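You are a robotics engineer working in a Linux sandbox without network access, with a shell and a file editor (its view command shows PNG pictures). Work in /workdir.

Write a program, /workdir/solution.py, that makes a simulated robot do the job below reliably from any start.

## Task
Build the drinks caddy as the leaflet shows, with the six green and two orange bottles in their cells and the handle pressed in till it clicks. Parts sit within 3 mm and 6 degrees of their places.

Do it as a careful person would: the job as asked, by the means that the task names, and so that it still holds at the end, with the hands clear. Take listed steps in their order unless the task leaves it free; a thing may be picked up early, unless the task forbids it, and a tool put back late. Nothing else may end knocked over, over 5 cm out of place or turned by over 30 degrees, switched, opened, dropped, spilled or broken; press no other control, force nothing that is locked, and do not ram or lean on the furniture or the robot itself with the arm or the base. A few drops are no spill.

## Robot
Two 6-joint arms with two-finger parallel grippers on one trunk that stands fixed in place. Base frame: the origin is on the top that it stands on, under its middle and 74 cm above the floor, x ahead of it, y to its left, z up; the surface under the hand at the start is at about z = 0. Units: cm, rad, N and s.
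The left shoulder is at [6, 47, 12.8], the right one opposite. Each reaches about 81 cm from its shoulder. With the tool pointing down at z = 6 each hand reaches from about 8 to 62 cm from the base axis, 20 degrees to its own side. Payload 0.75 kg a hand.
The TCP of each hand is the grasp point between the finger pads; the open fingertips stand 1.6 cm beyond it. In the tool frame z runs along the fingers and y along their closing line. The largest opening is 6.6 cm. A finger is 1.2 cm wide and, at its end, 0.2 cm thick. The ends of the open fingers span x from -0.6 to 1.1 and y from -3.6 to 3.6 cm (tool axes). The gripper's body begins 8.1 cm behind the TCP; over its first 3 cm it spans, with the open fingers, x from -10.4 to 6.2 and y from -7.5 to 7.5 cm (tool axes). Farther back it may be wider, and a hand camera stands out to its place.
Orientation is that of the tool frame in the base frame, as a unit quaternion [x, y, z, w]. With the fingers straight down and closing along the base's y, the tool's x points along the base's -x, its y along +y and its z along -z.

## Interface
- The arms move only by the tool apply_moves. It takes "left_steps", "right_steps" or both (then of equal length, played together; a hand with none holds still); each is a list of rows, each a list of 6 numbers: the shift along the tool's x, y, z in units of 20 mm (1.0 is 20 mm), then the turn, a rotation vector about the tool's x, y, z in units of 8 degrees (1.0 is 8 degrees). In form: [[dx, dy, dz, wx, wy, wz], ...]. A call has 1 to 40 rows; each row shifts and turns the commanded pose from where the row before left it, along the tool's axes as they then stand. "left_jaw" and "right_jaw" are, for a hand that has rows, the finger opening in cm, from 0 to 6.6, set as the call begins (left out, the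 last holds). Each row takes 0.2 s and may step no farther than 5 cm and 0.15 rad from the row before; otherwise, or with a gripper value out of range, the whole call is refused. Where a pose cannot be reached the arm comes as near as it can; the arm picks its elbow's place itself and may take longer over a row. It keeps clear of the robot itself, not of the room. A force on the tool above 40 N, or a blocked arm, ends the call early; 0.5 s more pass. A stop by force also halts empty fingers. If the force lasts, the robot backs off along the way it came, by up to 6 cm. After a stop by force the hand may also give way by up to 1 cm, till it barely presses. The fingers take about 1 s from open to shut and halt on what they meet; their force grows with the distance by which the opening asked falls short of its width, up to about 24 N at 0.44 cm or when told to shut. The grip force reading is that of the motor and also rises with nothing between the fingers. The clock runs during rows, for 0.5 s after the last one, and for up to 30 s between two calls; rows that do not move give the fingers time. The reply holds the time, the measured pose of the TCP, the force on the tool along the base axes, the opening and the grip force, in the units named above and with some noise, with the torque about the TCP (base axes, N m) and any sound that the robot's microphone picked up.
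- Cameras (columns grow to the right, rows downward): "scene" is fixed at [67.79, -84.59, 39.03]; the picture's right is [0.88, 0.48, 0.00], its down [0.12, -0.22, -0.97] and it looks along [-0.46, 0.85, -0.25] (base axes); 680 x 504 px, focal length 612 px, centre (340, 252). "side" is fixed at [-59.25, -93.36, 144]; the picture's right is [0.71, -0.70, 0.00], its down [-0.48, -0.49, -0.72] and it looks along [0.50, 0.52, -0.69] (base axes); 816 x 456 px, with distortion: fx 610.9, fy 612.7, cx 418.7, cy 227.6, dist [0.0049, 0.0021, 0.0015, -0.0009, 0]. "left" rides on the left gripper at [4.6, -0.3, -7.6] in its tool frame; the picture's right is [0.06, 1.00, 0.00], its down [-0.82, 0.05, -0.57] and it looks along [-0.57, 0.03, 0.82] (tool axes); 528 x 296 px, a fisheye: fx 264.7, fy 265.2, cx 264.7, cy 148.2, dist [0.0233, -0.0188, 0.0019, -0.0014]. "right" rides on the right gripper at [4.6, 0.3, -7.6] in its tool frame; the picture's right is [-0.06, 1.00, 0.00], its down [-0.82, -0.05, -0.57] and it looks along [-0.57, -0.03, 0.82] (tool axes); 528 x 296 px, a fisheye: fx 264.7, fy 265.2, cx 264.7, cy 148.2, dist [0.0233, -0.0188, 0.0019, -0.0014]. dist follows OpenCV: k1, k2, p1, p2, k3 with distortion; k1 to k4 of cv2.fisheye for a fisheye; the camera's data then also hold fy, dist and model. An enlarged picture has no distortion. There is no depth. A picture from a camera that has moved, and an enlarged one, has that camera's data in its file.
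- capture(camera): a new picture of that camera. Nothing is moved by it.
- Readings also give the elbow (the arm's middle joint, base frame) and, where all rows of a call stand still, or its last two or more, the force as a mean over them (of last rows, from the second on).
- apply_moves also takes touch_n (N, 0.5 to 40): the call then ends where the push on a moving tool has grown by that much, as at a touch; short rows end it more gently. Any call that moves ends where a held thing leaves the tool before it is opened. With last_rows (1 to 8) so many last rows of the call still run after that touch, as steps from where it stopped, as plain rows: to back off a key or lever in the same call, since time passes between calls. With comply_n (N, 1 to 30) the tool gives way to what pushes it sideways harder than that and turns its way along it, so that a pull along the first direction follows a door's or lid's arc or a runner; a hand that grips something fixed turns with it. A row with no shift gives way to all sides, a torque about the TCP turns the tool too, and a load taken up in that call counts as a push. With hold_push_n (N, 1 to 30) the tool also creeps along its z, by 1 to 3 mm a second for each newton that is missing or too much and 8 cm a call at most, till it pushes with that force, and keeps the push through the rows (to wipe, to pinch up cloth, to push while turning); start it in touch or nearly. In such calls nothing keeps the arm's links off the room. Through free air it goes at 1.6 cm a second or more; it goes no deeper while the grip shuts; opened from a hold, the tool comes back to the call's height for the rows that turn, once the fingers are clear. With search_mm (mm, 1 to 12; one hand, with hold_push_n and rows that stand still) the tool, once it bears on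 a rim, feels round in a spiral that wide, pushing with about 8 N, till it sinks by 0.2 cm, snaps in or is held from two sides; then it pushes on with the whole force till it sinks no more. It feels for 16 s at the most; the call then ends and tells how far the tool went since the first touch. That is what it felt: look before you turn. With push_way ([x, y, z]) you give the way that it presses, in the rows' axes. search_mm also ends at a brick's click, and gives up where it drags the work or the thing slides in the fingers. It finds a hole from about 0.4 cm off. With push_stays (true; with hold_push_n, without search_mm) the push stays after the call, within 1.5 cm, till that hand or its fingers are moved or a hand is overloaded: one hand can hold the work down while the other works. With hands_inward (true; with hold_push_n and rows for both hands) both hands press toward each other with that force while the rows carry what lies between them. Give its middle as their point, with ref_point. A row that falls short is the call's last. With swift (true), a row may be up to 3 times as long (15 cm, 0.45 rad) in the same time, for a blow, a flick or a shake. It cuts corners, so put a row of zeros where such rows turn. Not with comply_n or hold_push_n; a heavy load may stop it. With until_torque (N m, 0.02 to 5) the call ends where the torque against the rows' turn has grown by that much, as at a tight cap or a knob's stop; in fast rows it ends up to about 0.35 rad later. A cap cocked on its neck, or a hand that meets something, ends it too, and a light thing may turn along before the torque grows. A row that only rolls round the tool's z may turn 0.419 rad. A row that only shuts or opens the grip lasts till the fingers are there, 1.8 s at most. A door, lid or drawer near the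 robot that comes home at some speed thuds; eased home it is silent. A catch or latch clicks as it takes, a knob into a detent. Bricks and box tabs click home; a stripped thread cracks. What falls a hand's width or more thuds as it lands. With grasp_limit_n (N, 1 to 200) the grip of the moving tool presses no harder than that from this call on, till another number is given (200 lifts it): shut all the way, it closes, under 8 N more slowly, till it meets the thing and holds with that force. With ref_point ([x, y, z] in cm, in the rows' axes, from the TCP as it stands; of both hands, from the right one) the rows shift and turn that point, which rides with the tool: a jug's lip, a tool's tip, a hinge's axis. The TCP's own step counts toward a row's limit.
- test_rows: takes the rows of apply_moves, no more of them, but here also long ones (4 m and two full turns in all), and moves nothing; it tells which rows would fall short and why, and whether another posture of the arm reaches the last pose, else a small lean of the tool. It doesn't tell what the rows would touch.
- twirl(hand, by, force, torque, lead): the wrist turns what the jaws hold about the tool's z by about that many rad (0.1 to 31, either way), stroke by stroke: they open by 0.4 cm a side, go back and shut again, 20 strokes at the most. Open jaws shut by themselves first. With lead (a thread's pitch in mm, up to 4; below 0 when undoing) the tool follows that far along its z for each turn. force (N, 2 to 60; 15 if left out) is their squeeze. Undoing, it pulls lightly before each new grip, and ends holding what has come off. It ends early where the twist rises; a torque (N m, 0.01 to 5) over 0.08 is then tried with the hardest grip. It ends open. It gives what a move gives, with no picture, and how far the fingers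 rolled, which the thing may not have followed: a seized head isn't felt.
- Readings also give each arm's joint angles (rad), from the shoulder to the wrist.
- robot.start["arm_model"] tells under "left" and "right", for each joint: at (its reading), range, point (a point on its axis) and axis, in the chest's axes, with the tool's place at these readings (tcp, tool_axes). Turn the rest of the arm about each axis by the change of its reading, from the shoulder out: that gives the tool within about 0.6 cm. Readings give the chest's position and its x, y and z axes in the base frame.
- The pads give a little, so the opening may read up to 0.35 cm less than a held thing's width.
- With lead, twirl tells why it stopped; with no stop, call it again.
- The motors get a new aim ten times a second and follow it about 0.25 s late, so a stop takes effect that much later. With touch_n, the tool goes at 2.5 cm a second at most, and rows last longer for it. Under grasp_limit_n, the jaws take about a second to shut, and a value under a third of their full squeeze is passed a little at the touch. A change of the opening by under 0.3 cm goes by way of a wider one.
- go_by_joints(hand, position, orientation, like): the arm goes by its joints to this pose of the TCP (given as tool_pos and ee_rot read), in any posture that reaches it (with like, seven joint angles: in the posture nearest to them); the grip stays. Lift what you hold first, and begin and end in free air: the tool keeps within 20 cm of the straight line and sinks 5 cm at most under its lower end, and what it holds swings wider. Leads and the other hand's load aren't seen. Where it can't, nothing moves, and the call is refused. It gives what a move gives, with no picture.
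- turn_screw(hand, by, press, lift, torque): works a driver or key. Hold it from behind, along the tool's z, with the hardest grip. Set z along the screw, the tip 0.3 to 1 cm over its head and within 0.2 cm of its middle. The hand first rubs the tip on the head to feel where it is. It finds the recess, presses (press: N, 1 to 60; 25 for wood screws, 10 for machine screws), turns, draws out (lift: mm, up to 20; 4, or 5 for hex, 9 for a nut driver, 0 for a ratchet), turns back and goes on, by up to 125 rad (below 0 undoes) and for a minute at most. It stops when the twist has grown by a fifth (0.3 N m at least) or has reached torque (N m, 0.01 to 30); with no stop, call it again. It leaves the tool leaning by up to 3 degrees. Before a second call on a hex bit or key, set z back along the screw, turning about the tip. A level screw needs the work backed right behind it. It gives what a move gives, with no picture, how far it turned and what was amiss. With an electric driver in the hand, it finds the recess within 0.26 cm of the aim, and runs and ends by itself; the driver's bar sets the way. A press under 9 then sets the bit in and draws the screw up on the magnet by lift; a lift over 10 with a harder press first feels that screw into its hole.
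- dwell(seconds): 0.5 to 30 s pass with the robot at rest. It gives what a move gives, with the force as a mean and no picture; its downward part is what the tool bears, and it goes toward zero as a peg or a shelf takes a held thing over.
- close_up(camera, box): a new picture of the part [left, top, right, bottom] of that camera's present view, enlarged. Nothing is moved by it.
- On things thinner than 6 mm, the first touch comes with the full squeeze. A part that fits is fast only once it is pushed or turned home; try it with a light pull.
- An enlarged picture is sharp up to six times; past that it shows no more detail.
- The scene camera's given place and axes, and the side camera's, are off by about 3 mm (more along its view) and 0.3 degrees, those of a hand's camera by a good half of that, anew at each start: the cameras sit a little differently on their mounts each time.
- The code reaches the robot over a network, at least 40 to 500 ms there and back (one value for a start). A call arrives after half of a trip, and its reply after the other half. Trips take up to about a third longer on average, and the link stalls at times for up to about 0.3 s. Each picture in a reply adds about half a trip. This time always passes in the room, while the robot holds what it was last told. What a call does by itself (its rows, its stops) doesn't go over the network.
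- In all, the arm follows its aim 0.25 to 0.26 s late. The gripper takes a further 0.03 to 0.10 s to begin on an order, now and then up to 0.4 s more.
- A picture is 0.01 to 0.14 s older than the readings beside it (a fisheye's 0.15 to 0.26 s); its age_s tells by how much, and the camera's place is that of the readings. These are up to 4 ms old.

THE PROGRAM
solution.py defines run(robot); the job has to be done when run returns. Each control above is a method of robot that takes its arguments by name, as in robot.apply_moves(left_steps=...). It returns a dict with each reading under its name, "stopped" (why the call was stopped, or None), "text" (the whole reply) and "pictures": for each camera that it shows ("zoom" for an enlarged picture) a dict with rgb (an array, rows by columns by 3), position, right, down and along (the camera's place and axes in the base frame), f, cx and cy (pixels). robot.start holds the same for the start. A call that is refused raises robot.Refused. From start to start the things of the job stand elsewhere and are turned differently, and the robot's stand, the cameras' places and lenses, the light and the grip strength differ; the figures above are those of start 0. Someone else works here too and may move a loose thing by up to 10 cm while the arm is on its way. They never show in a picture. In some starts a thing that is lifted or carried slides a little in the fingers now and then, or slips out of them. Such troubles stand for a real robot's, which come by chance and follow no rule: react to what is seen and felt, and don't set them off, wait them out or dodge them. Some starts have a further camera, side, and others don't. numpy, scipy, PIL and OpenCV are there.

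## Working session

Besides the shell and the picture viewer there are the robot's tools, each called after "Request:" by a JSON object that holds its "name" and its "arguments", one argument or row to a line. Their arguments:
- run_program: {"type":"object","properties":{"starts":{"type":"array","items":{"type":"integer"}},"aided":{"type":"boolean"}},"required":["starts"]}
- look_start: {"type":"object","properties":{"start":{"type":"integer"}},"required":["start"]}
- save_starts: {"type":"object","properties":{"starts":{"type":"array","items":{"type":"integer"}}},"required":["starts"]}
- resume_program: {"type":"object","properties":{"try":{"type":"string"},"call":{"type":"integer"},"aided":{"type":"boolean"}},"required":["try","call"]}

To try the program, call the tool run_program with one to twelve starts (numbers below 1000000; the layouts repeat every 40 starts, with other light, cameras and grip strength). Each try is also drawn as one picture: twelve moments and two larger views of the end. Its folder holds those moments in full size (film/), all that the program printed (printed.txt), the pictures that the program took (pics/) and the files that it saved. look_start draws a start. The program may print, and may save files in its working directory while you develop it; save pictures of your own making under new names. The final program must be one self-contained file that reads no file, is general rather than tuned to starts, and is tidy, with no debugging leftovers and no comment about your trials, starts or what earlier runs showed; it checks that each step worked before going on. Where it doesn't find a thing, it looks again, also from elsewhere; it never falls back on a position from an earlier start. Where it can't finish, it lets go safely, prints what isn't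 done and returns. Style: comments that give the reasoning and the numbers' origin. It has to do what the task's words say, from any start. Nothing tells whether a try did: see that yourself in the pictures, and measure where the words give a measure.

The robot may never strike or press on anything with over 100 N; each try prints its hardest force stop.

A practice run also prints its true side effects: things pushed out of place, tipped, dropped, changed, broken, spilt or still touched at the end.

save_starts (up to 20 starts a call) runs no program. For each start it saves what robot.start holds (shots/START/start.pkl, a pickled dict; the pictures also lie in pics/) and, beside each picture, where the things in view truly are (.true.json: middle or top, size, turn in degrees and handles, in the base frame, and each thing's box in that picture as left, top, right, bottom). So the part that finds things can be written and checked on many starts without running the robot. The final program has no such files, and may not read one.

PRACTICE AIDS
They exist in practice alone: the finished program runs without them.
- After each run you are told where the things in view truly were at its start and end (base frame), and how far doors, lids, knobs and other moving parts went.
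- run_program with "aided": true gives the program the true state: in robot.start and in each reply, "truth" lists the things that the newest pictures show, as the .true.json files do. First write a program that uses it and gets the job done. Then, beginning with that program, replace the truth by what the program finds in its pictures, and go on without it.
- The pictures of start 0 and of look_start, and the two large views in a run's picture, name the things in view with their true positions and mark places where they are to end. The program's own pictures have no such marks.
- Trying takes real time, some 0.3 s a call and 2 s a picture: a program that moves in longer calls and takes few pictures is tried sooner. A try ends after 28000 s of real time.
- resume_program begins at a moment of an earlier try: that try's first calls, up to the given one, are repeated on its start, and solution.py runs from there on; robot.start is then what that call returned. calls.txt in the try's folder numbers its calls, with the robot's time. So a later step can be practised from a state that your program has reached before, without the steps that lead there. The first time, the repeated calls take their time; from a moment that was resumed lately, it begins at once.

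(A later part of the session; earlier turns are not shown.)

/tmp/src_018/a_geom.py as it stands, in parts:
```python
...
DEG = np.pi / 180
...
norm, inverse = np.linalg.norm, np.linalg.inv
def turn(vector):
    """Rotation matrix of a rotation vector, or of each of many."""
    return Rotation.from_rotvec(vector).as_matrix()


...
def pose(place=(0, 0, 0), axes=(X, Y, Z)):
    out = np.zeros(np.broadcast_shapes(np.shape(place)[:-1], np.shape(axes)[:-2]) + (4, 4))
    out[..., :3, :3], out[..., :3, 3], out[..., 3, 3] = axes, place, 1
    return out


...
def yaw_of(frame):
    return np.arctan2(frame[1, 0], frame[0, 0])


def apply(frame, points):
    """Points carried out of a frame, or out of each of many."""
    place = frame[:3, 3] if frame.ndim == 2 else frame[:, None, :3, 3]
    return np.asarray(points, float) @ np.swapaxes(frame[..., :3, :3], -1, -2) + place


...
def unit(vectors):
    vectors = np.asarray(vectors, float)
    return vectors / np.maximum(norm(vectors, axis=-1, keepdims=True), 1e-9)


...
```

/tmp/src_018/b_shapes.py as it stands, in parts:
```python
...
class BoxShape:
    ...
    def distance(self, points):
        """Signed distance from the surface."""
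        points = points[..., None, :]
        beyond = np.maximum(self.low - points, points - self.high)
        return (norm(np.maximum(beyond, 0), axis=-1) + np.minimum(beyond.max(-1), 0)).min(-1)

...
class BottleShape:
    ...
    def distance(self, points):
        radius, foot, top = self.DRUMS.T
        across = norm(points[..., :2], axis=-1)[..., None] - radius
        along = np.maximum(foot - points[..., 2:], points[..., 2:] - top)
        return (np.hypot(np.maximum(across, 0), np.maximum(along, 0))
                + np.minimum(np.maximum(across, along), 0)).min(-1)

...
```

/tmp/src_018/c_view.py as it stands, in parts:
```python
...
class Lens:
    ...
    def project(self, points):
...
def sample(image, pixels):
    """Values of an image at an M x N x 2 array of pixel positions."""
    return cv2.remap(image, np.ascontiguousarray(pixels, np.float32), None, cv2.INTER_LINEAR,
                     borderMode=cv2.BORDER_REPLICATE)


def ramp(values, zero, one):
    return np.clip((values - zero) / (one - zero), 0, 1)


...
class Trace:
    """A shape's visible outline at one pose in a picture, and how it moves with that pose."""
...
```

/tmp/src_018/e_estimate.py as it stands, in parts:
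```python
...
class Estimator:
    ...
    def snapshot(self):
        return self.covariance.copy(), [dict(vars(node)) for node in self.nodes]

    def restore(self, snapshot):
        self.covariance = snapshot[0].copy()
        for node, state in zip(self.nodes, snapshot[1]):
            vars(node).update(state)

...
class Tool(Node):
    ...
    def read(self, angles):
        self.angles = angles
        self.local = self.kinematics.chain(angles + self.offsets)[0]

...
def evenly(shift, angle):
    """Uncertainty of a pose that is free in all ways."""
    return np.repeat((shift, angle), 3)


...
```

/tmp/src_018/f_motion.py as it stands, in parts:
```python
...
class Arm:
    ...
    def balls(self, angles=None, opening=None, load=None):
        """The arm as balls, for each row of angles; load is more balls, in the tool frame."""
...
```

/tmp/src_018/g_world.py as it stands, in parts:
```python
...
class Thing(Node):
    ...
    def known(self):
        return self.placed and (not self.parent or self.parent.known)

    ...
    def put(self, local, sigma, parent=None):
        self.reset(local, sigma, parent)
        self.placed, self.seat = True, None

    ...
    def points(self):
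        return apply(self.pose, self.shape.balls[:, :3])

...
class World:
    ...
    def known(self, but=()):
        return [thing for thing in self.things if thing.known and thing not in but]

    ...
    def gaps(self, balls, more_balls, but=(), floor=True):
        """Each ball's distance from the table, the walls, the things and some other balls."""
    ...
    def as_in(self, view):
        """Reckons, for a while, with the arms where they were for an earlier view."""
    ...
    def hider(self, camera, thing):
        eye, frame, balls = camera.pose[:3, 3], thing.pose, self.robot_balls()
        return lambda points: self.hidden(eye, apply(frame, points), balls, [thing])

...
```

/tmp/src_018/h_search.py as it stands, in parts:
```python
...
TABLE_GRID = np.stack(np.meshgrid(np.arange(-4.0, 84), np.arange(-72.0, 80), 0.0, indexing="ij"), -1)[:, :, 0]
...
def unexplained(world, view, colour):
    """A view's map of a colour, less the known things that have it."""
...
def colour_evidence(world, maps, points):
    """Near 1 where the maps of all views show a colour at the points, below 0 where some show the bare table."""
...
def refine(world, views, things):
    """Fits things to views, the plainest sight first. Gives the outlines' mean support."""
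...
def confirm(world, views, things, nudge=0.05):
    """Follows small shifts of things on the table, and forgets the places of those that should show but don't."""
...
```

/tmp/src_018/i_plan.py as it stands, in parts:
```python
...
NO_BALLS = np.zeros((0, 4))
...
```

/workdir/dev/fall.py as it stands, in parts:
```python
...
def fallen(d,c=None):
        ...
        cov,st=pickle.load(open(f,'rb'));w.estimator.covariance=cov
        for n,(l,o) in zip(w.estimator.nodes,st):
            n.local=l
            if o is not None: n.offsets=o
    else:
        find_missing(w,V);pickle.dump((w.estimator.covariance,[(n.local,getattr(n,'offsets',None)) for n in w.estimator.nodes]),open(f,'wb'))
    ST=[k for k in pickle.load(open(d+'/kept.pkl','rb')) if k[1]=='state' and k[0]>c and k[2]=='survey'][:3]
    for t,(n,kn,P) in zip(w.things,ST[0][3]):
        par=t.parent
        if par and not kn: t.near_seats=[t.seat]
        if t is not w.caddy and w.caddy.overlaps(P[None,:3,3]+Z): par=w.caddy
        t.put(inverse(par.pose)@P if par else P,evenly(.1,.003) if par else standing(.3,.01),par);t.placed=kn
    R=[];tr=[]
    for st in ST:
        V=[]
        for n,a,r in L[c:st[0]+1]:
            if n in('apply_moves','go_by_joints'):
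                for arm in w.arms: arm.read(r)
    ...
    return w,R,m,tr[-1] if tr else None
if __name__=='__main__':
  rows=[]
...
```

View /workdir/view/m.png

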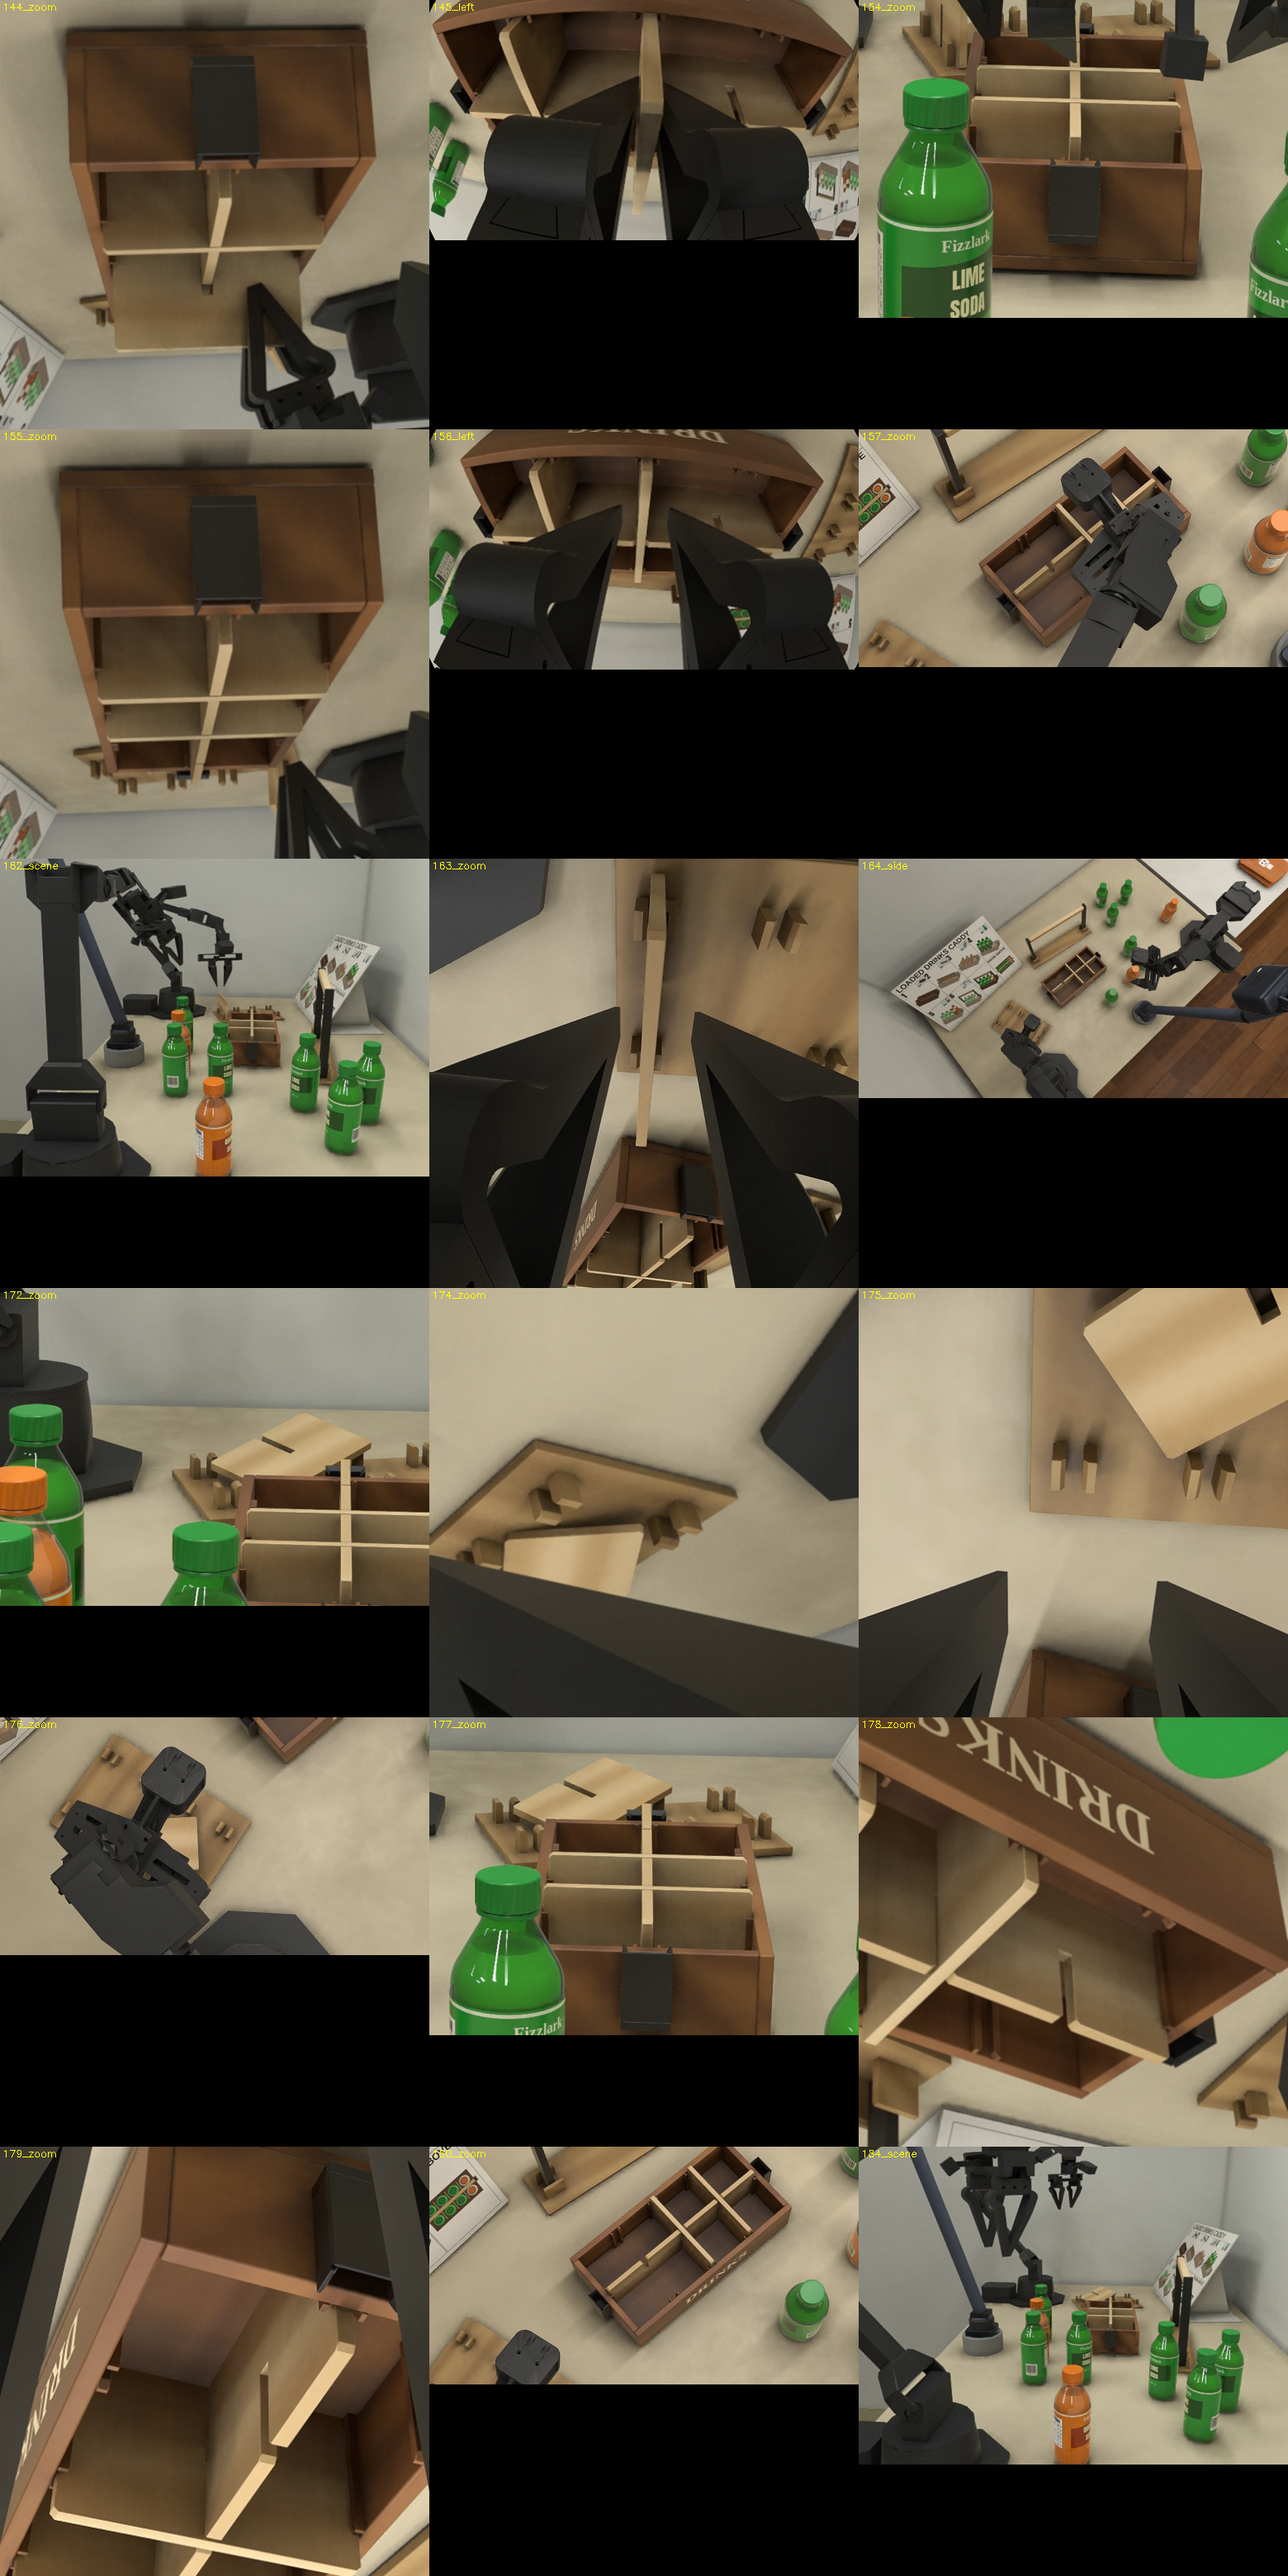

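```bash
cd /workdir && export OMP_NUM_THREADS=1; rm view/m.png; grep put_in runs/019_start18{1,6}/notes.txt | cut -c1-140; python3 dev/fall.py runs/018_start167 runs/019_start18{4,7,8} runs/018_start168
```

```text
runs/019_start181/notes.txt:[59]   fit short divider put_in 0.37 [35.68 42.2   1.46] [-0.01 -0.03  1.  ]
runs/019_start181/notes.txt:[59]   fit short divider put_in 0.03 [18.7   9.05  1.1 ] [-0. -0.  1.]
runs/019_start181/notes.txt:[59]   fit short divider put_in 0.49 [35.43 40.76  2.61] [-0.    0.01  1.  ]
runs/019_start181/notes.txt:[59]   fit short divider put_in 0.08 [18.7   9.05  1.1 ] [-0. -0.  1.]
runs/019_start186/notes.txt:[61]   fit long divider put_in 0.32 [36.03 35.08  1.89] [0.08 0.11 0.99]
runs/019_start186/notes.txt:[61]   fit long divider put_in 0.06 [19.93  9.22  1.11] [-0.  0.  1.]
runs/019_start186/notes.txt:[61]   fit long divider put_in 0.65 [35.6  34.86  2.11] [0.15 0.12 0.98]
runs/019_start186/notes.txt:[61]   fit long divider put_in 0.08 [19.93  9.22  1.11] [-0.  0.  1.]
runs/018_start167 short divider {'name': 'short divider', 'centre': [28.6, 45.1, 2.7], 'size': [12.1, 0.6, 7.0], 'yaw': -127.0, 'tilt': 101, 'foot_top_z': [0.8, 4.6]} [12, 14, 14]
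runs/019_start184 short divider {'name': 'short divider', 'centre': [35.5, 19.2, 3.5], 'size': [12.1, 0.6, 7.0], 'yaw': -142.0, 'tilt': 0, 'foot_top_z': [0.0, 7.0]} [11, 14, 13]
runs/019_start187 long divider {'name': 'long divider', 'centre': [47.5, 37.1, 2.6], 'size': [24.9, 0.6, 7.0], 'yaw': -85.0, 'tilt': 65, 'foot_top_z': [0.8, 4.4]} [11, 14, 14]
runs/019_start188 long divider {'name': 'long divider', 'centre': [28.3, 16.8, 0.8], 'size': [24.9, 0.6, 7.0], 'yaw': -13.0, 'tilt': 83, 'foot_top_z': [0.0, 1.5]} [12, 14, 13]
runs/018_start168 handle {'name': 'caddy handle', 'centre': [42.5, 50.9, 1.6], 'size': [28.7, 2.0, 20.7], 'yaw': -9.0, 'tilt': 94, 'foot_top_z': [0.0, 3.3]} [12, 14, 14]
```

View /workdir/view/m.png

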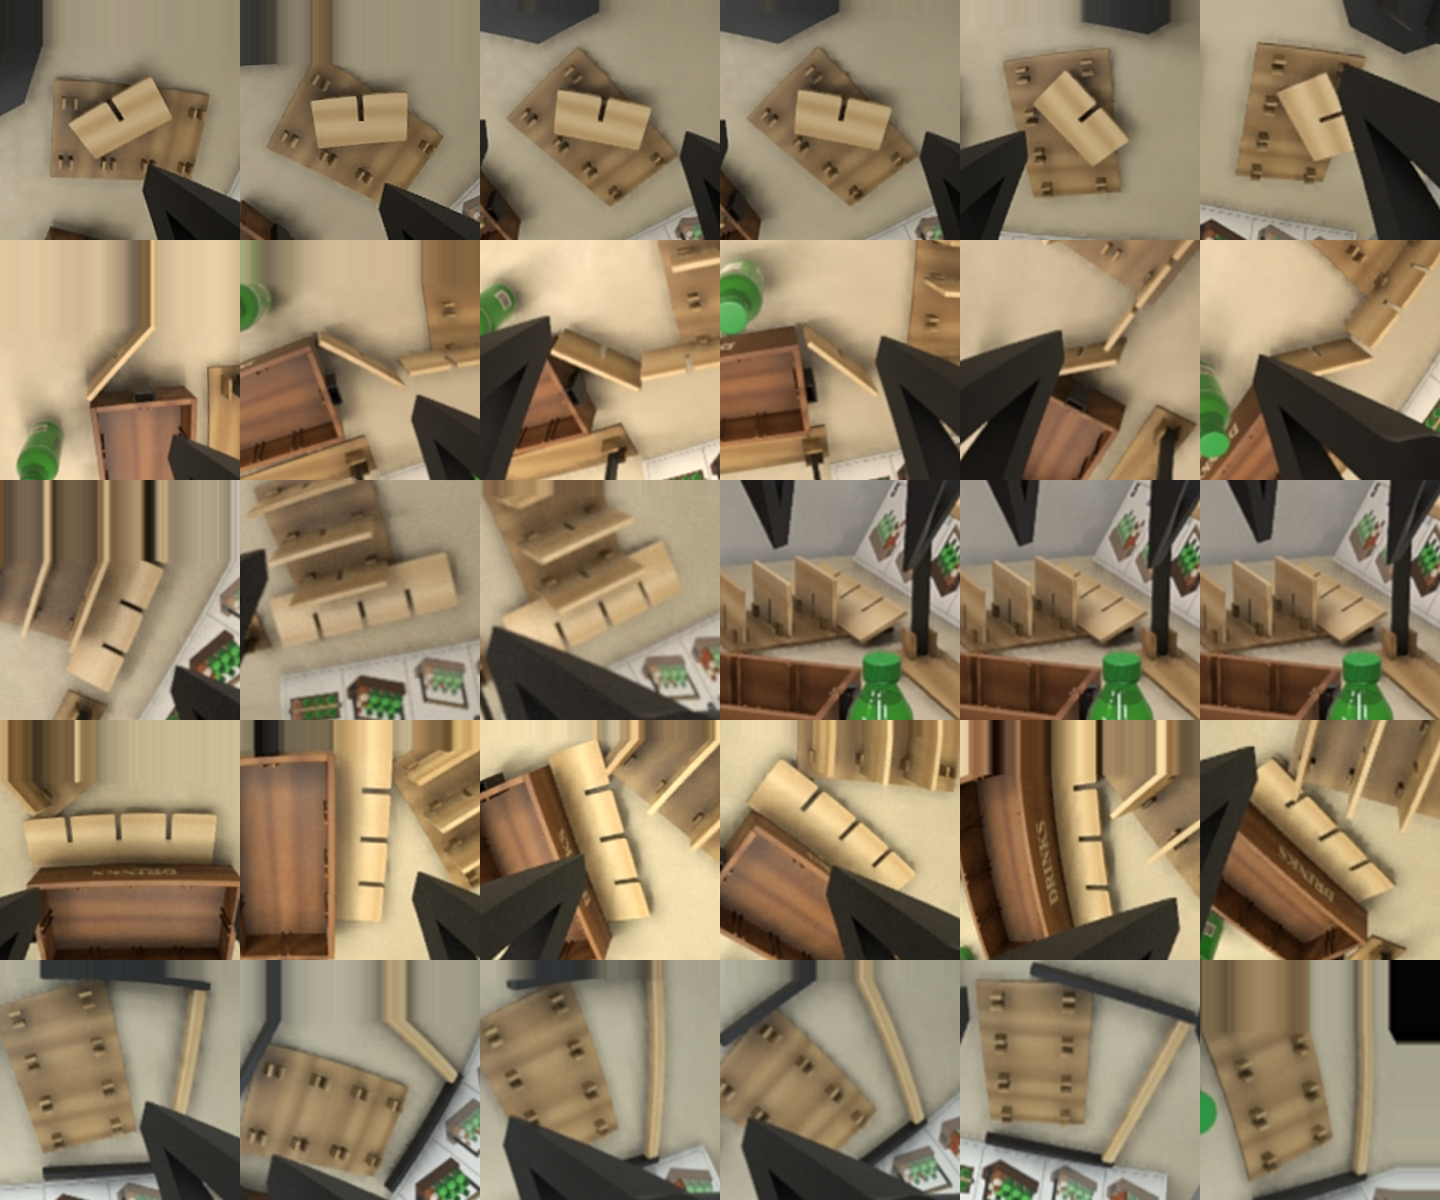

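```bash
cd /workdir && sed -n 14,93p src/a_geom.py | grep -v '^$' && cat > dev/f6.py <<'E'
from fall import *
from scipy import ndimage
SPACE = TABLE_GRID[:, :, None] + np.arange(24)[:, None] * Z

def edge_evidence(world, views, colour, points):
    """For each point a matrix M such that d M d tells how plainly the views show an edge there along d."""
    total = 0
    for view in views:
        with world.as_in(view):
            frame = view.camera.pose
        local = apply(inverse(frame), points)
        down, right = np.gradient(np.log(view.rgb[..., 2] + 0.2 * view.bright))
        slope = right + 1j * down
        doubled = slope ** 2 / (np.abs(slope) ** 2 + 0.02 ** 2) * cv2.dilate(view.colours[colour], np.ones((3, 3)))
        blur = 0.5 * view.lens.focus[0] / np.median(norm(local, axis=1))
        pixels = view.lens.project(local)
        found = blur * sample(cv2.GaussianBlur(np.dstack([doubled.real, -doubled.imag]), (0, 0), blur), pixels[:, None].reshape(-1,1,2)[:32000])[:,0] @ (1, 1j) if 0 else blur*ndimage.map_coordinates(ndimage.gaussian_filter(doubled.conj(),blur),pixels.T[::-1],order=0)
        rays = unit(local)
        across = ((1, 1j, 0) - (rays + Z) * ((rays @ (1, 1j, 0)) / (1.001 + rays[:, 2]))[:, None]) @ frame[:3, :3].T
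        total = total - (found[:, None, None] * across[:, :, None] * across[:, None]).real
    return total

def likely_poses(world, views, shape):
    rng=np.random.default_rng(0);t=time.time()
    flat=SPACE.reshape(len(SPACE),-1,3)
    raw=colour_evidence(world,{v:v.colours[shape.colour] for v in views},flat).reshape(SPACE.shape[:3])
    new=colour_evidence(world,{v:unexplained(world,v,shape.colour) for v in views},flat).reshape(SPACE.shape[:3])
    near=ndimage.maximum_filter(raw,5)>0.3
    P=SPACE[near]
    room=world.gaps(np.pad(P,((0,0),(0,1))),NO_BALLS,floor=False)
    edges=np.zeros(SPACE.shape+(3,));edges[near]=edge_evidence(world,views,shape.colour,P)*ramp(room,0.2,0.9)[:,None,None]
    new[near]-=ramp(room,0.6,0.0);new[~near]=-1
    seeds=P[(raw[near]>0.3)&(room>0.3)]
    k=max(1,len(shape.edges.points)//70);pts,al=shape.edges.points[::k],shape.edges.along[::k];B=shape.balls[::1+len(shape.balls)//25,:3]
    def cell(p): return tuple(np.moveaxis(np.clip(np.rint(p-SPACE[0,0,0]).astype(int),0,np.array(SPACE.shape[:3])-1),-1,0))
    def parts(F):
        d=al@F[:,:3,:3].transpose(0,2,1);p=apply(F,pts)
        e=np.einsum('npi,npij,npj->np',d,edges[cell(p)],d)
        return np.tanh(e/(0.3*len(views))).mean(1),new[cell(apply(F,B))].mean(1),np.maximum(-p[...,2].min(1)-0.3,0)
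    def score(F):
        a,b,c=parts(F);return a+0.5*b-0.2*c
    def rot(n): return Rotation.random(n,random_state=rng).as_matrix()
    t1=time.time();n=40000
    F=pose(rng.choice(seeds,n),rot(n))@pose(-rng.choice(shape.balls[:,:3],n))
    S=np.concatenate([score(f) for f in np.split(F,10)])
    for keepn,its,sz in((2000,10,1.5),(400,30,0.8),(100,40,0.4)):
        i=np.argsort(-S)[:keepn];F,S=F[i],S[i]
        for _ in range(its):
            tw=rng.normal(size=(keepn,6))*evenly(sz,sz*1.5/norm(shape.half))*rng.random((keepn,6))
            G=F@pose(shape.middle)@pose(tw[:,:3],turn(tw[:,3:]))@pose(-shape.middle);s=score(G);b=s>S;F[b],S[b]=G[b],s[b]
    print('  vox',len(P),len(seeds),'%.0fs %.0fs'%(t1-t,time.time()-t1))
    F=F[np.argsort(-S)];out=[]
    while len(F) and len(out)<5:
        out.append((F[0],[float(x[0]) for x in parts(F[:1])]));F=F[shape.distance(apply(inverse(F[0])@F,B)).max(1)>1.2]
    return out
CASES=[('runs/018_start167',None),('runs/019_start184',None),('runs/019_start187',None),('runs/019_start188',None),('runs/018_start168',None),('runs/018_start166',175),('runs/018_start166',492)]
if __name__=='__main__':
  for d,c in [CASES[int(a)] for a in sys.argv[1:]] or CASES:
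    w,R,m,t=fallen(d,c);V=sum(R[:2 if c is None else 1],[]);confirm(w,V,[x for x in (w.caddy,w.rack) if x.known])
    print(d,m.name,t and (t['centre'],t['yaw'],t['tilt']),len(V))
    for F,s in likely_poses(w,V,m.shape):
        snap=w.estimator.snapshot();m.put(F,evenly(0.5,0.08));t0=time.time();sup=refine(w,V,[m]);P=m.pose
        print('  ',np.array(s),apply(F,m.shape.middle),'%.0f'%(np.arccos(F[2,2])/DEG),'-> %.2f'%sup,apply(P,m.shape.middle),'%.0f %.0f'%(yaw_of(P)/DEG,np.arccos(P[2,2])/DEG),'%.1fs'%(time.time()-t0));w.estimator.restore(snap)
E
export OMP_NUM_THREADS=1; (python3 dev/f6.py 0 1 2 3 > /tmp/a 2>&1 & python3 dev/f6.py 4 5 6 > /tmp/b 2>&1; wait); cat /tmp/a /tmp/b
```

```text
# --------------------------------------------------------------------------
DEG = np.pi / 180
X, Y, Z = np.eye(3)
norm, inverse = np.linalg.norm, np.linalg.inv
def turn(vector):
    """Rotation matrix of a rotation vector, or of each of many."""
    return Rotation.from_rotvec(vector).as_matrix()
def turn_about(axis, angles):
    return turn(np.multiply.outer(angles, axis))
def turn_vector(matrix):
    return Rotation.from_matrix(matrix).as_rotvec()
def pose(place=(0, 0, 0), axes=(X, Y, Z)):
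    out = np.zeros(np.broadcast_shapes(np.shape(place)[:-1], np.shape(axes)[:-2]) + (4, 4))
    out[..., :3, :3], out[..., :3, 3], out[..., 3, 3] = axes, place, 1
    return out
def flat_pose(x, y, yaw, z=0.0):
    return pose((x, y, z), turn_about(Z, yaw))
def yaw_of(frame):
    return np.arctan2(frame[1, 0], frame[0, 0])
def apply(frame, points):
    """Points carried out of a frame, or out of each of many."""
    place = frame[:3, 3] if frame.ndim == 2 else frame[:, None, :3, 3]
    return np.asarray(points, float) @ np.swapaxes(frame[..., :3, :3], -1, -2) + place
def moved_balls(frame, balls):
    return np.c_[apply(frame, balls[:, :3]), balls[:, 3]]
def shifted(frame, shift):
    """The pose moved along the base axes."""
    return pose(frame[..., :3, 3] + shift, frame[..., :3, :3])
def twist_pose(twist):
    """Pose of a twist: three shifts, then a rotation vector."""
    return pose(twist[:3], turn(twist[3:6]))
def twist_of(frame):
    return np.r_[frame[:3, 3], turn_vector(frame[:3, :3])]
def adjoint(frame):
    """Carries a small twist from the frame's own axes to its parent's."""
    out = np.zeros((6, 6))
    out[:3, :3] = out[3:, 3:] = frame[:3, :3]
    out[:3, 3:] = np.cross(frame[:3, 3], frame[:3, :3].T).T
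    return out
def blend(first, second, share):
    """The pose a share of the way from the first to the second."""
    swing = turn_vector(first[:3, :3].T @ second[:3, :3])
    return pose(first[:3, 3] + share * (second[:3, 3] - first[:3, 3]),
                first[:3, :3] @ turn(share * swing))
def unit(vectors):
    vectors = np.asarray(vectors, float)
    return vectors / np.maximum(norm(vectors, axis=-1, keepdims=True), 1e-9)
def wrap(angle, period=2 * np.pi):
    return (angle + period / 2) % period - period / 2
runs/018_start167 short divider ([28.6, 45.1, 2.7], -127.0, 101) 26
  vox 81499 9038 3s 1s
   [0.56 0.73 0.  ] [28.71 45.16  2.8 ] 93 -> 0.70 [28.7  45.25  2.75] 53 102 0.4s
   [0.55 0.72 0.  ] [28.56 45.18  3.54] 81 -> 0.34 [28.1  45.61  3.17] 57 88 0.5s
   [0.61 0.58 0.  ] [27.86 19.19  9.92] 80 -> 0.29 [27.32 19.83  8.87] -92 88 0.7s
   [0.51 0.75 0.  ] [27.77 40.27  3.83] 113 -> 0.23 [27.57 40.66  5.37] -154 99 0.6s
   [0.58 0.6  0.  ] [27.63 19.76 10.53] 69 -> 0.25 [27.62 19.52 10.39] -92 75 0.6s
runs/019_start184 short divider ([35.5, 19.2, 3.5], -142.0, 0) 25
  vox 96324 9392 2s 1s
   [0.6  0.81 0.  ] [34.9  19.58  4.58] 1 -> 0.70 [35.25 19.36  3.57] 39 0 0.5s
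   [0.51 0.75 0.  ] [46.04  0.15  4.89] 148 -> 0.35 [45.41  1.35  3.97] -90 150 0.4s
   [0.43 0.91 0.01] [35.66 19.71  3.24] 179 -> 0.61 [35.29 19.35  3.57] -141 180 0.5s
   [0.55 0.62 0.  ] [45.63 -2.83  4.97] 146 -> 0.32 [45.59 -2.2   4.34] -93 155 0.4s
   [0.48 0.75 0.  ] [49.12 -0.53  3.51] 118 -> 0.34 [48.25 -0.49  3.53] -93 110 0.5s
runs/019_start187 long divider ([47.5, 37.1, 2.6], -85.0, 65) 25
  vox 94673 9052 3s 1s
   [0.53 0.69 0.  ] [52.66  3.75 18.54] 56 -> 0.36 [52.45  3.73 18.46] 63 59 0.2s
   [0.53 0.65 0.  ] [53.68  8.59 17.83] 124 -> 0.48 [53.24  8.52 18.34] 73 120 0.1s
   [0.57 0.54 0.  ] [56.88 12.49 15.96] 53 -> 0.17 [57.22 12.48 16.48] -89 54 0.2s
   [0.52 0.63 0.  ] [52.53  6.83 18.66] 118 -> 0.48 [51.31  7.18 19.05] -113 123 0.2s
   [0.52 0.58 0.  ] [55.53 11.28 16.81] 119 -> 0.03 [55.53 11.28 16.81] 91 119 0.2s
runs/019_start188 long divider ([28.3, 16.8, 0.8], -13.0, 83) 26
  vox 92686 9573 2s 1s
   [0.41 0.68 0.  ] [28.37 17.15  3.37] 133 -> 0.25 [28.56 17.32  1.97] 168 139 0.4s
   [0.42 0.52 0.  ] [28.17 17.58  3.22] 135 -> 0.26 [28.47 17.72  2.93] 167 144 0.6s
   [0.34 0.65 0.  ] [28.56 17.08  1.8 ] 104 -> 0.44 [28.18 16.83  1.78] 167 98 0.4s
   [0.25 0.65 0.  ] [30.23 17.13  2.95] 47 -> 0.28 [28.44 16.93  1.62] -13 64 0.4s
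   [0.43 0.26 0.  ] [28.05 13.82  5.93] 53 -> 0.20 [28.3  13.95  6.38] 165 50 0.6s
runs/018_start168 handle ([42.5, 50.9, 1.6], -9.0, 94) 26
  vox 195759 74849 4s 1s
   [0.22 0.81 0.  ] [-2.77 50.13 30.82] 100 -> 0.05 [-2.77 50.13 30.82] 77 100 0.3s
   [0.19 0.82 0.  ] [-9.94 45.66 30.87] 162 -> 0.03 [-9.94 45.66 30.87] -23 162 0.4s
   [0.2 0.8 0. ] [-3.68 50.73 32.51] 75 -> 0.02 [-3.68 50.73 32.51] 96 75 0.2s
   [0.15 0.8  0.  ] [-9.2  54.68 38.43] 76 -> 0.05 [-9.2  54.68 38.43] 155 76 0.3s
   [0.19 0.7  0.  ] [-4.39 46.42 31.18] 24 -> 0.06 [-4.39 46.42 31.18] -45 24 0.4s
Traceback (most recent call last):
  File "/workdir/dev/f6.py", line 59, in <module>
    w,R,m,t=fallen(d,c);V=sum(R[:2 if c is None else 1],[]);confirm(w,V,[x for x in (w.caddy,w.rack) if x.known])
            ~~~~~~^^^^^
  File "/workdir/dev/fall.py", line 31, in fallen
    m=w.missing()[0]
      ~~~~~~~~~~~^^^
IndexError: list index out of range
```

```bash
cd /workdir && python3 - <<'E'
s=open('dev/fall.py').read()
s=s.replace("""        par=t.parent
""","""        par=t.parent;kn=kn and P[2,2]>.7
""").replace("if par and not kn: t.near_seats=[t.seat]","if par and not kn: t.near_seats=[t.seat]")
open('dev/fall.py','w').write(s)
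E
cat > dev/f6.py <<'E'
from fall import *
from scipy import ndimage
SPACE = TABLE_GRID[:, :, None] + np.arange(22)[:, None] * Z
E=lambda k,d:float(os.environ.get(k,d))
def edge_evidence(world, maps, points):
    total = 0
    for view, colour_map in maps.items():
        gate = cv2.dilate(colour_map, np.ones((3, 3)))
        with world.as_in(view):
            frame = view.camera.pose
            for thing in world.known([world.leaflet]):
                for pixel in Trace(view.lens, thing.shape, inverse(frame) @ thing.pose, world.hider(view.camera, thing),2).pixels:
                    cv2.circle(gate, pixel.round().astype(int).tolist(), int(E('ER',3)), 0, cv2.FILLED)
        local = apply(inverse(frame), points)
        down, right = np.gradient(np.log(view.rgb[..., 2] + 0.2 * view.bright))
        slope = right - 1j * down
        blur = E('BL',0.5) * view.lens.focus[0] / np.median(norm(local, axis=1))
        doubled = blur * ndimage.gaussian_filter(gate * slope ** 2 / (np.abs(slope) ** 2 + E('TH',0.02) ** 2), blur)
        found = ndimage.map_coordinates(doubled, view.lens.project(local).T[::-1], order=0)
        rays = unit(local)
        across = ((1, 1j, 0) - (rays + Z) * ((rays @ (1, 1j, 0)) / (1.001 + rays[:, 2]))[:, None]) @ frame[:3, :3].T
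        total = total - (found[:, None, None] * across[:, :, None] * across[:, None]).real
    return total

def likely_poses(world, views, shape,true=None):
    rng=np.random.default_rng(int(E('SEED',0)));t=time.time()
    flat=SPACE.reshape(len(SPACE),-1,3);cols=set(shape.edges.colour)
    maps={v:np.max([v.colours[c] for c in cols],0) for v in views}
    raw=colour_evidence(world,maps,flat).reshape(SPACE.shape[:3])
    new=colour_evidence(world,{v:np.max([unexplained(world,v,c) for c in cols],0) for v in views},flat).reshape(SPACE.shape[:3])
    near=ndimage.maximum_filter(raw,5)>0.3
    P=SPACE[near]
    room=world.gaps(np.pad(P,((0,0),(0,1))),NO_BALLS,floor=False)
    edges=np.zeros(SPACE.shape+(3,));edges[near]=edge_evidence(world,maps,P)
    new[near]-=ramp(room,0.6,0.0);new[~near]=-1;new[:,:,-1]=-1
    seeds=P[(raw[near]>0.3)&(room>0.3)&(P[:,2]<10)]
    k=max(1,len(shape.edges.points)//70);pts,al=shape.edges.points[::k],shape.edges.along[::k];B=shape.balls[::1+len(shape.balls)//25,:3]
    def cell(p): return tuple(np.moveaxis(np.clip(np.rint(p-SPACE[0,0,0]).astype(int),0,np.array(SPACE.shape[:3])-1),-1,0))
    def parts(F):
        d=al@F[:,:3,:3].transpose(0,2,1);p=apply(F,pts)
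        e=np.einsum('npi,npij,npj->np',d,edges[cell(p)],d)
        return np.tanh(e/(E('SAT',0.2)*len(views))).mean(1),new[cell(apply(F,B))].mean(1),np.maximum(-p[...,2].min(1)-0.3,0),p[...,2].mean(1)
    def score(F):
        a,b,c,h=parts(F);return a+E('CW',0.4)*b-0.2*c-0.015*h
    def rot(n): return Rotation.random(n,random_state=rng).as_matrix()
    t1=time.time();n=100000
    F=pose(rng.choice(seeds,n),rot(n))@pose(-rng.choice(shape.balls[:,:3],n))
    S=np.concatenate([score(f) for f in np.split(F,20)])
    for keepn,its,sz in((5000,15,2),(1500,40,1),(400,60,0.5)):
        i=np.argsort(-S)[:keepn];F,S=F[i],S[i]
        for _ in range(its):
            tw=rng.normal(size=(keepn,6))*np.r_[[sz]*3,sz*1.5/np.sqrt(norm(shape.half)**2-shape.half**2)]*rng.random((keepn,6))
            G=F@pose(shape.middle)@pose(tw[:,:3],turn(tw[:,3:]))@pose(-shape.middle);s=score(G);b=s>S;F[b],S[b]=G[b],s[b]
    print('  vox',len(P),len(seeds),'%.0fs %.0fs'%(t1-t,time.time()-t1))
    F=F[np.argsort(-S)];out=[]
    while len(F) and len(out)<4:
        out.append((F[0],[float(x[0]) for x in parts(F[:1])][:2]));F=F[shape.distance(apply(inverse(F[0])@F,B)).max(1)>1.2]
    return out
CASES=[('runs/018_start167',None),('runs/019_start184',None),('runs/019_start187',None),('runs/019_start188',None),('runs/018_start168',None),('runs/018_start166',175),('runs/018_start166',492)]
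if __name__=='__main__':
  for d,c in [CASES[int(a)] for a in sys.argv[1:]] or CASES:
    w,R,m,t=fallen(d,c);V=sum(R[:2 if c is None else 1],[]);confirm(w,V,[x for x in (w.caddy,w.rack) if x.known])
    print(d,m.name,t and (t['centre'],t['yaw'],t['tilt']),len(V))
    for F,s in likely_poses(w,V,m.shape):
        snap=w.estimator.snapshot();m.put(F,evenly(0.5,0.08));t0=time.time();sup=refine(w,V,[m]);P=m.pose
        print('  ',np.array(s),apply(F,m.shape.middle),'%.0f'%(np.arccos(F[2,2])/DEG),'-> %.2f'%sup,apply(P,m.shape.middle),'%.0f %.0f'%(yaw_of(P)/DEG,np.arccos(P[2,2])/DEG));w.estimator.restore(snap)
E
export OMP_NUM_THREADS=1; (python3 dev/f6.py 0 1 2 3 > /tmp/a 2>&1 & python3 dev/f6.py 4 5 6 > /tmp/b 2>&1; wait); cat /tmp/a /tmp/b
```

```text
runs/018_start167 short divider ([28.6, 45.1, 2.7], -127.0, 101) 26
  vox 76256 4941 4s 3s
   [0.72 0.69] [28.54 45.4   3.04] 89 -> 0.70 [28.68 45.26  2.75] 53 102
   [0.71 0.7 ] [28.61 45.21  3.61] 70 -> 0.36 [28.75 45.25  2.55] -124 93
   [0.65 0.68] [29.21 44.9   2.66] 98 -> 0.72 [28.76 45.24  2.75] 53 102
   [0.66 0.64] [28.74 45.11  2.88] 79 -> 0.30 [28.52 45.48  1.82] 59 84
runs/019_start184 short divider ([35.5, 19.2, 3.5], -142.0, 0) 25
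  vox 89088 4641 4s 3s
   [0.6  0.87] [35.21 19.42  3.41] 2 -> 0.71 [35.26 19.34  3.57] 39 0
   [0.6  0.86] [35.72 19.09  3.29] 8 -> 0.74 [35.31 19.29  3.57] -141 0
   [0.57 0.87] [34.92 19.18  4.12] 8 -> 0.66 [35.34 19.29  3.57] 39 1
   [0.57 0.71] [35.15 19.88  4.49] 8 -> 0.71 [35.24 19.34  3.57] 39 0
runs/019_start187 long divider ([47.5, 37.1, 2.6], -85.0, 65) 25
  vox 87211 5238 4s 3s
   [0.55 0.52] [47.7  37.08  2.61] 62 -> 0.57 [47.68 37.1   2.66] -85 64
   [0.57 0.48] [46.71  5.69  3.64] 146 -> 0.34 [45.16  6.55  3.29] 90 136
   [0.59 0.41] [47.15  3.91  3.04] 144 -> 0.33 [45.84  3.27  2.61] 90 145
   [0.55 0.51] [45.94  5.81  4.2 ] 142 -> 0.31 [45.03  7.    3.41] 80 135
runs/019_start188 long divider ([28.3, 16.8, 0.8], -13.0, 83) 26
  vox 85174 5187 4s 3s
   [0.39 0.73] [28.26 17.27  0.66] 81 -> 0.60 [28.26 16.87  0.81] -13 82
   [0.35 0.69] [28.28 16.63  1.17] 95 -> 0.59 [28.25 16.8   0.82] -13 82
   [0.33 0.68] [28.27 17.22  2.07] 110 -> 0.43 [28.12 16.99  2.2 ] -14 105
   [0.33 0.68] [28.04 17.52  2.53] 125 -> 0.28 [28.46 17.18  1.58] -11 138
runs/018_start168 handle ([42.5, 50.9, 1.6], -9.0, 94) 26
  vox 184171 23623 5s 3s
   [0.61 0.53] [42.87 50.47  1.77] 95 -> 0.38 [43.12 50.93  1.53] -9 94
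   [0.52 0.34] [42.33 50.31  3.15] 98 -> 0.33 [43.08 50.92  1.58] 171 94
   [0.51 0.3 ] [42.5  48.27  2.04] 87 -> 0.36 [43.12 50.8   1.49] 171 94
   [0.26 0.78] [ 39.63 -56.3    9.83] 165 -> 0.14 [ 40.18 -55.19  10.26] -0 174
runs/018_start166 green bottle ([41.0, 11.8, 8.7], -95.0, 0) 10
  vox 53589 2064 2s 4s
   [0.58 0.7 ] [44.7  -5.82  4.46] 73 -> 0.43 [44.41 -5.88  2.85] 154 85
   [0.58 0.54] [43.08 -6.81  4.28] 73 -> 0.45 [44.37 -5.59  2.22] -138 87
   [0.57 0.56] [44.67 -5.27  3.7 ] 106 -> 0.18 [44.67 -5.27  3.7 ] 59 106
   [0.63 0.38] [46.45  0.41  4.24] 91 -> 0.15 [46.45  0.41  4.24] 114 91
runs/018_start166 orange bottle ([17.3, -9.7, 2.7], -12.0, 90) 10
  vox 19207 816 1s 4s
   [0.57 0.78] [18.33 -9.51  2.5 ] 94 -> 0.32 [18.14 -9.48  2.46] -8 96
   [0.55 0.76] [17.9  -9.84  4.22] 78 -> 0.47 [17.62 -9.78  2.71] 169 89
   [0.49 0.71] [ 18.95 -10.78   5.27] 68 -> 0.30 [17.64 -9.8   2.73] 168 89
   [0.5  0.61] [ 19.66 -10.5    2.16] 96 -> 0.28 [18.39 -9.29  2.35] -14 98
```

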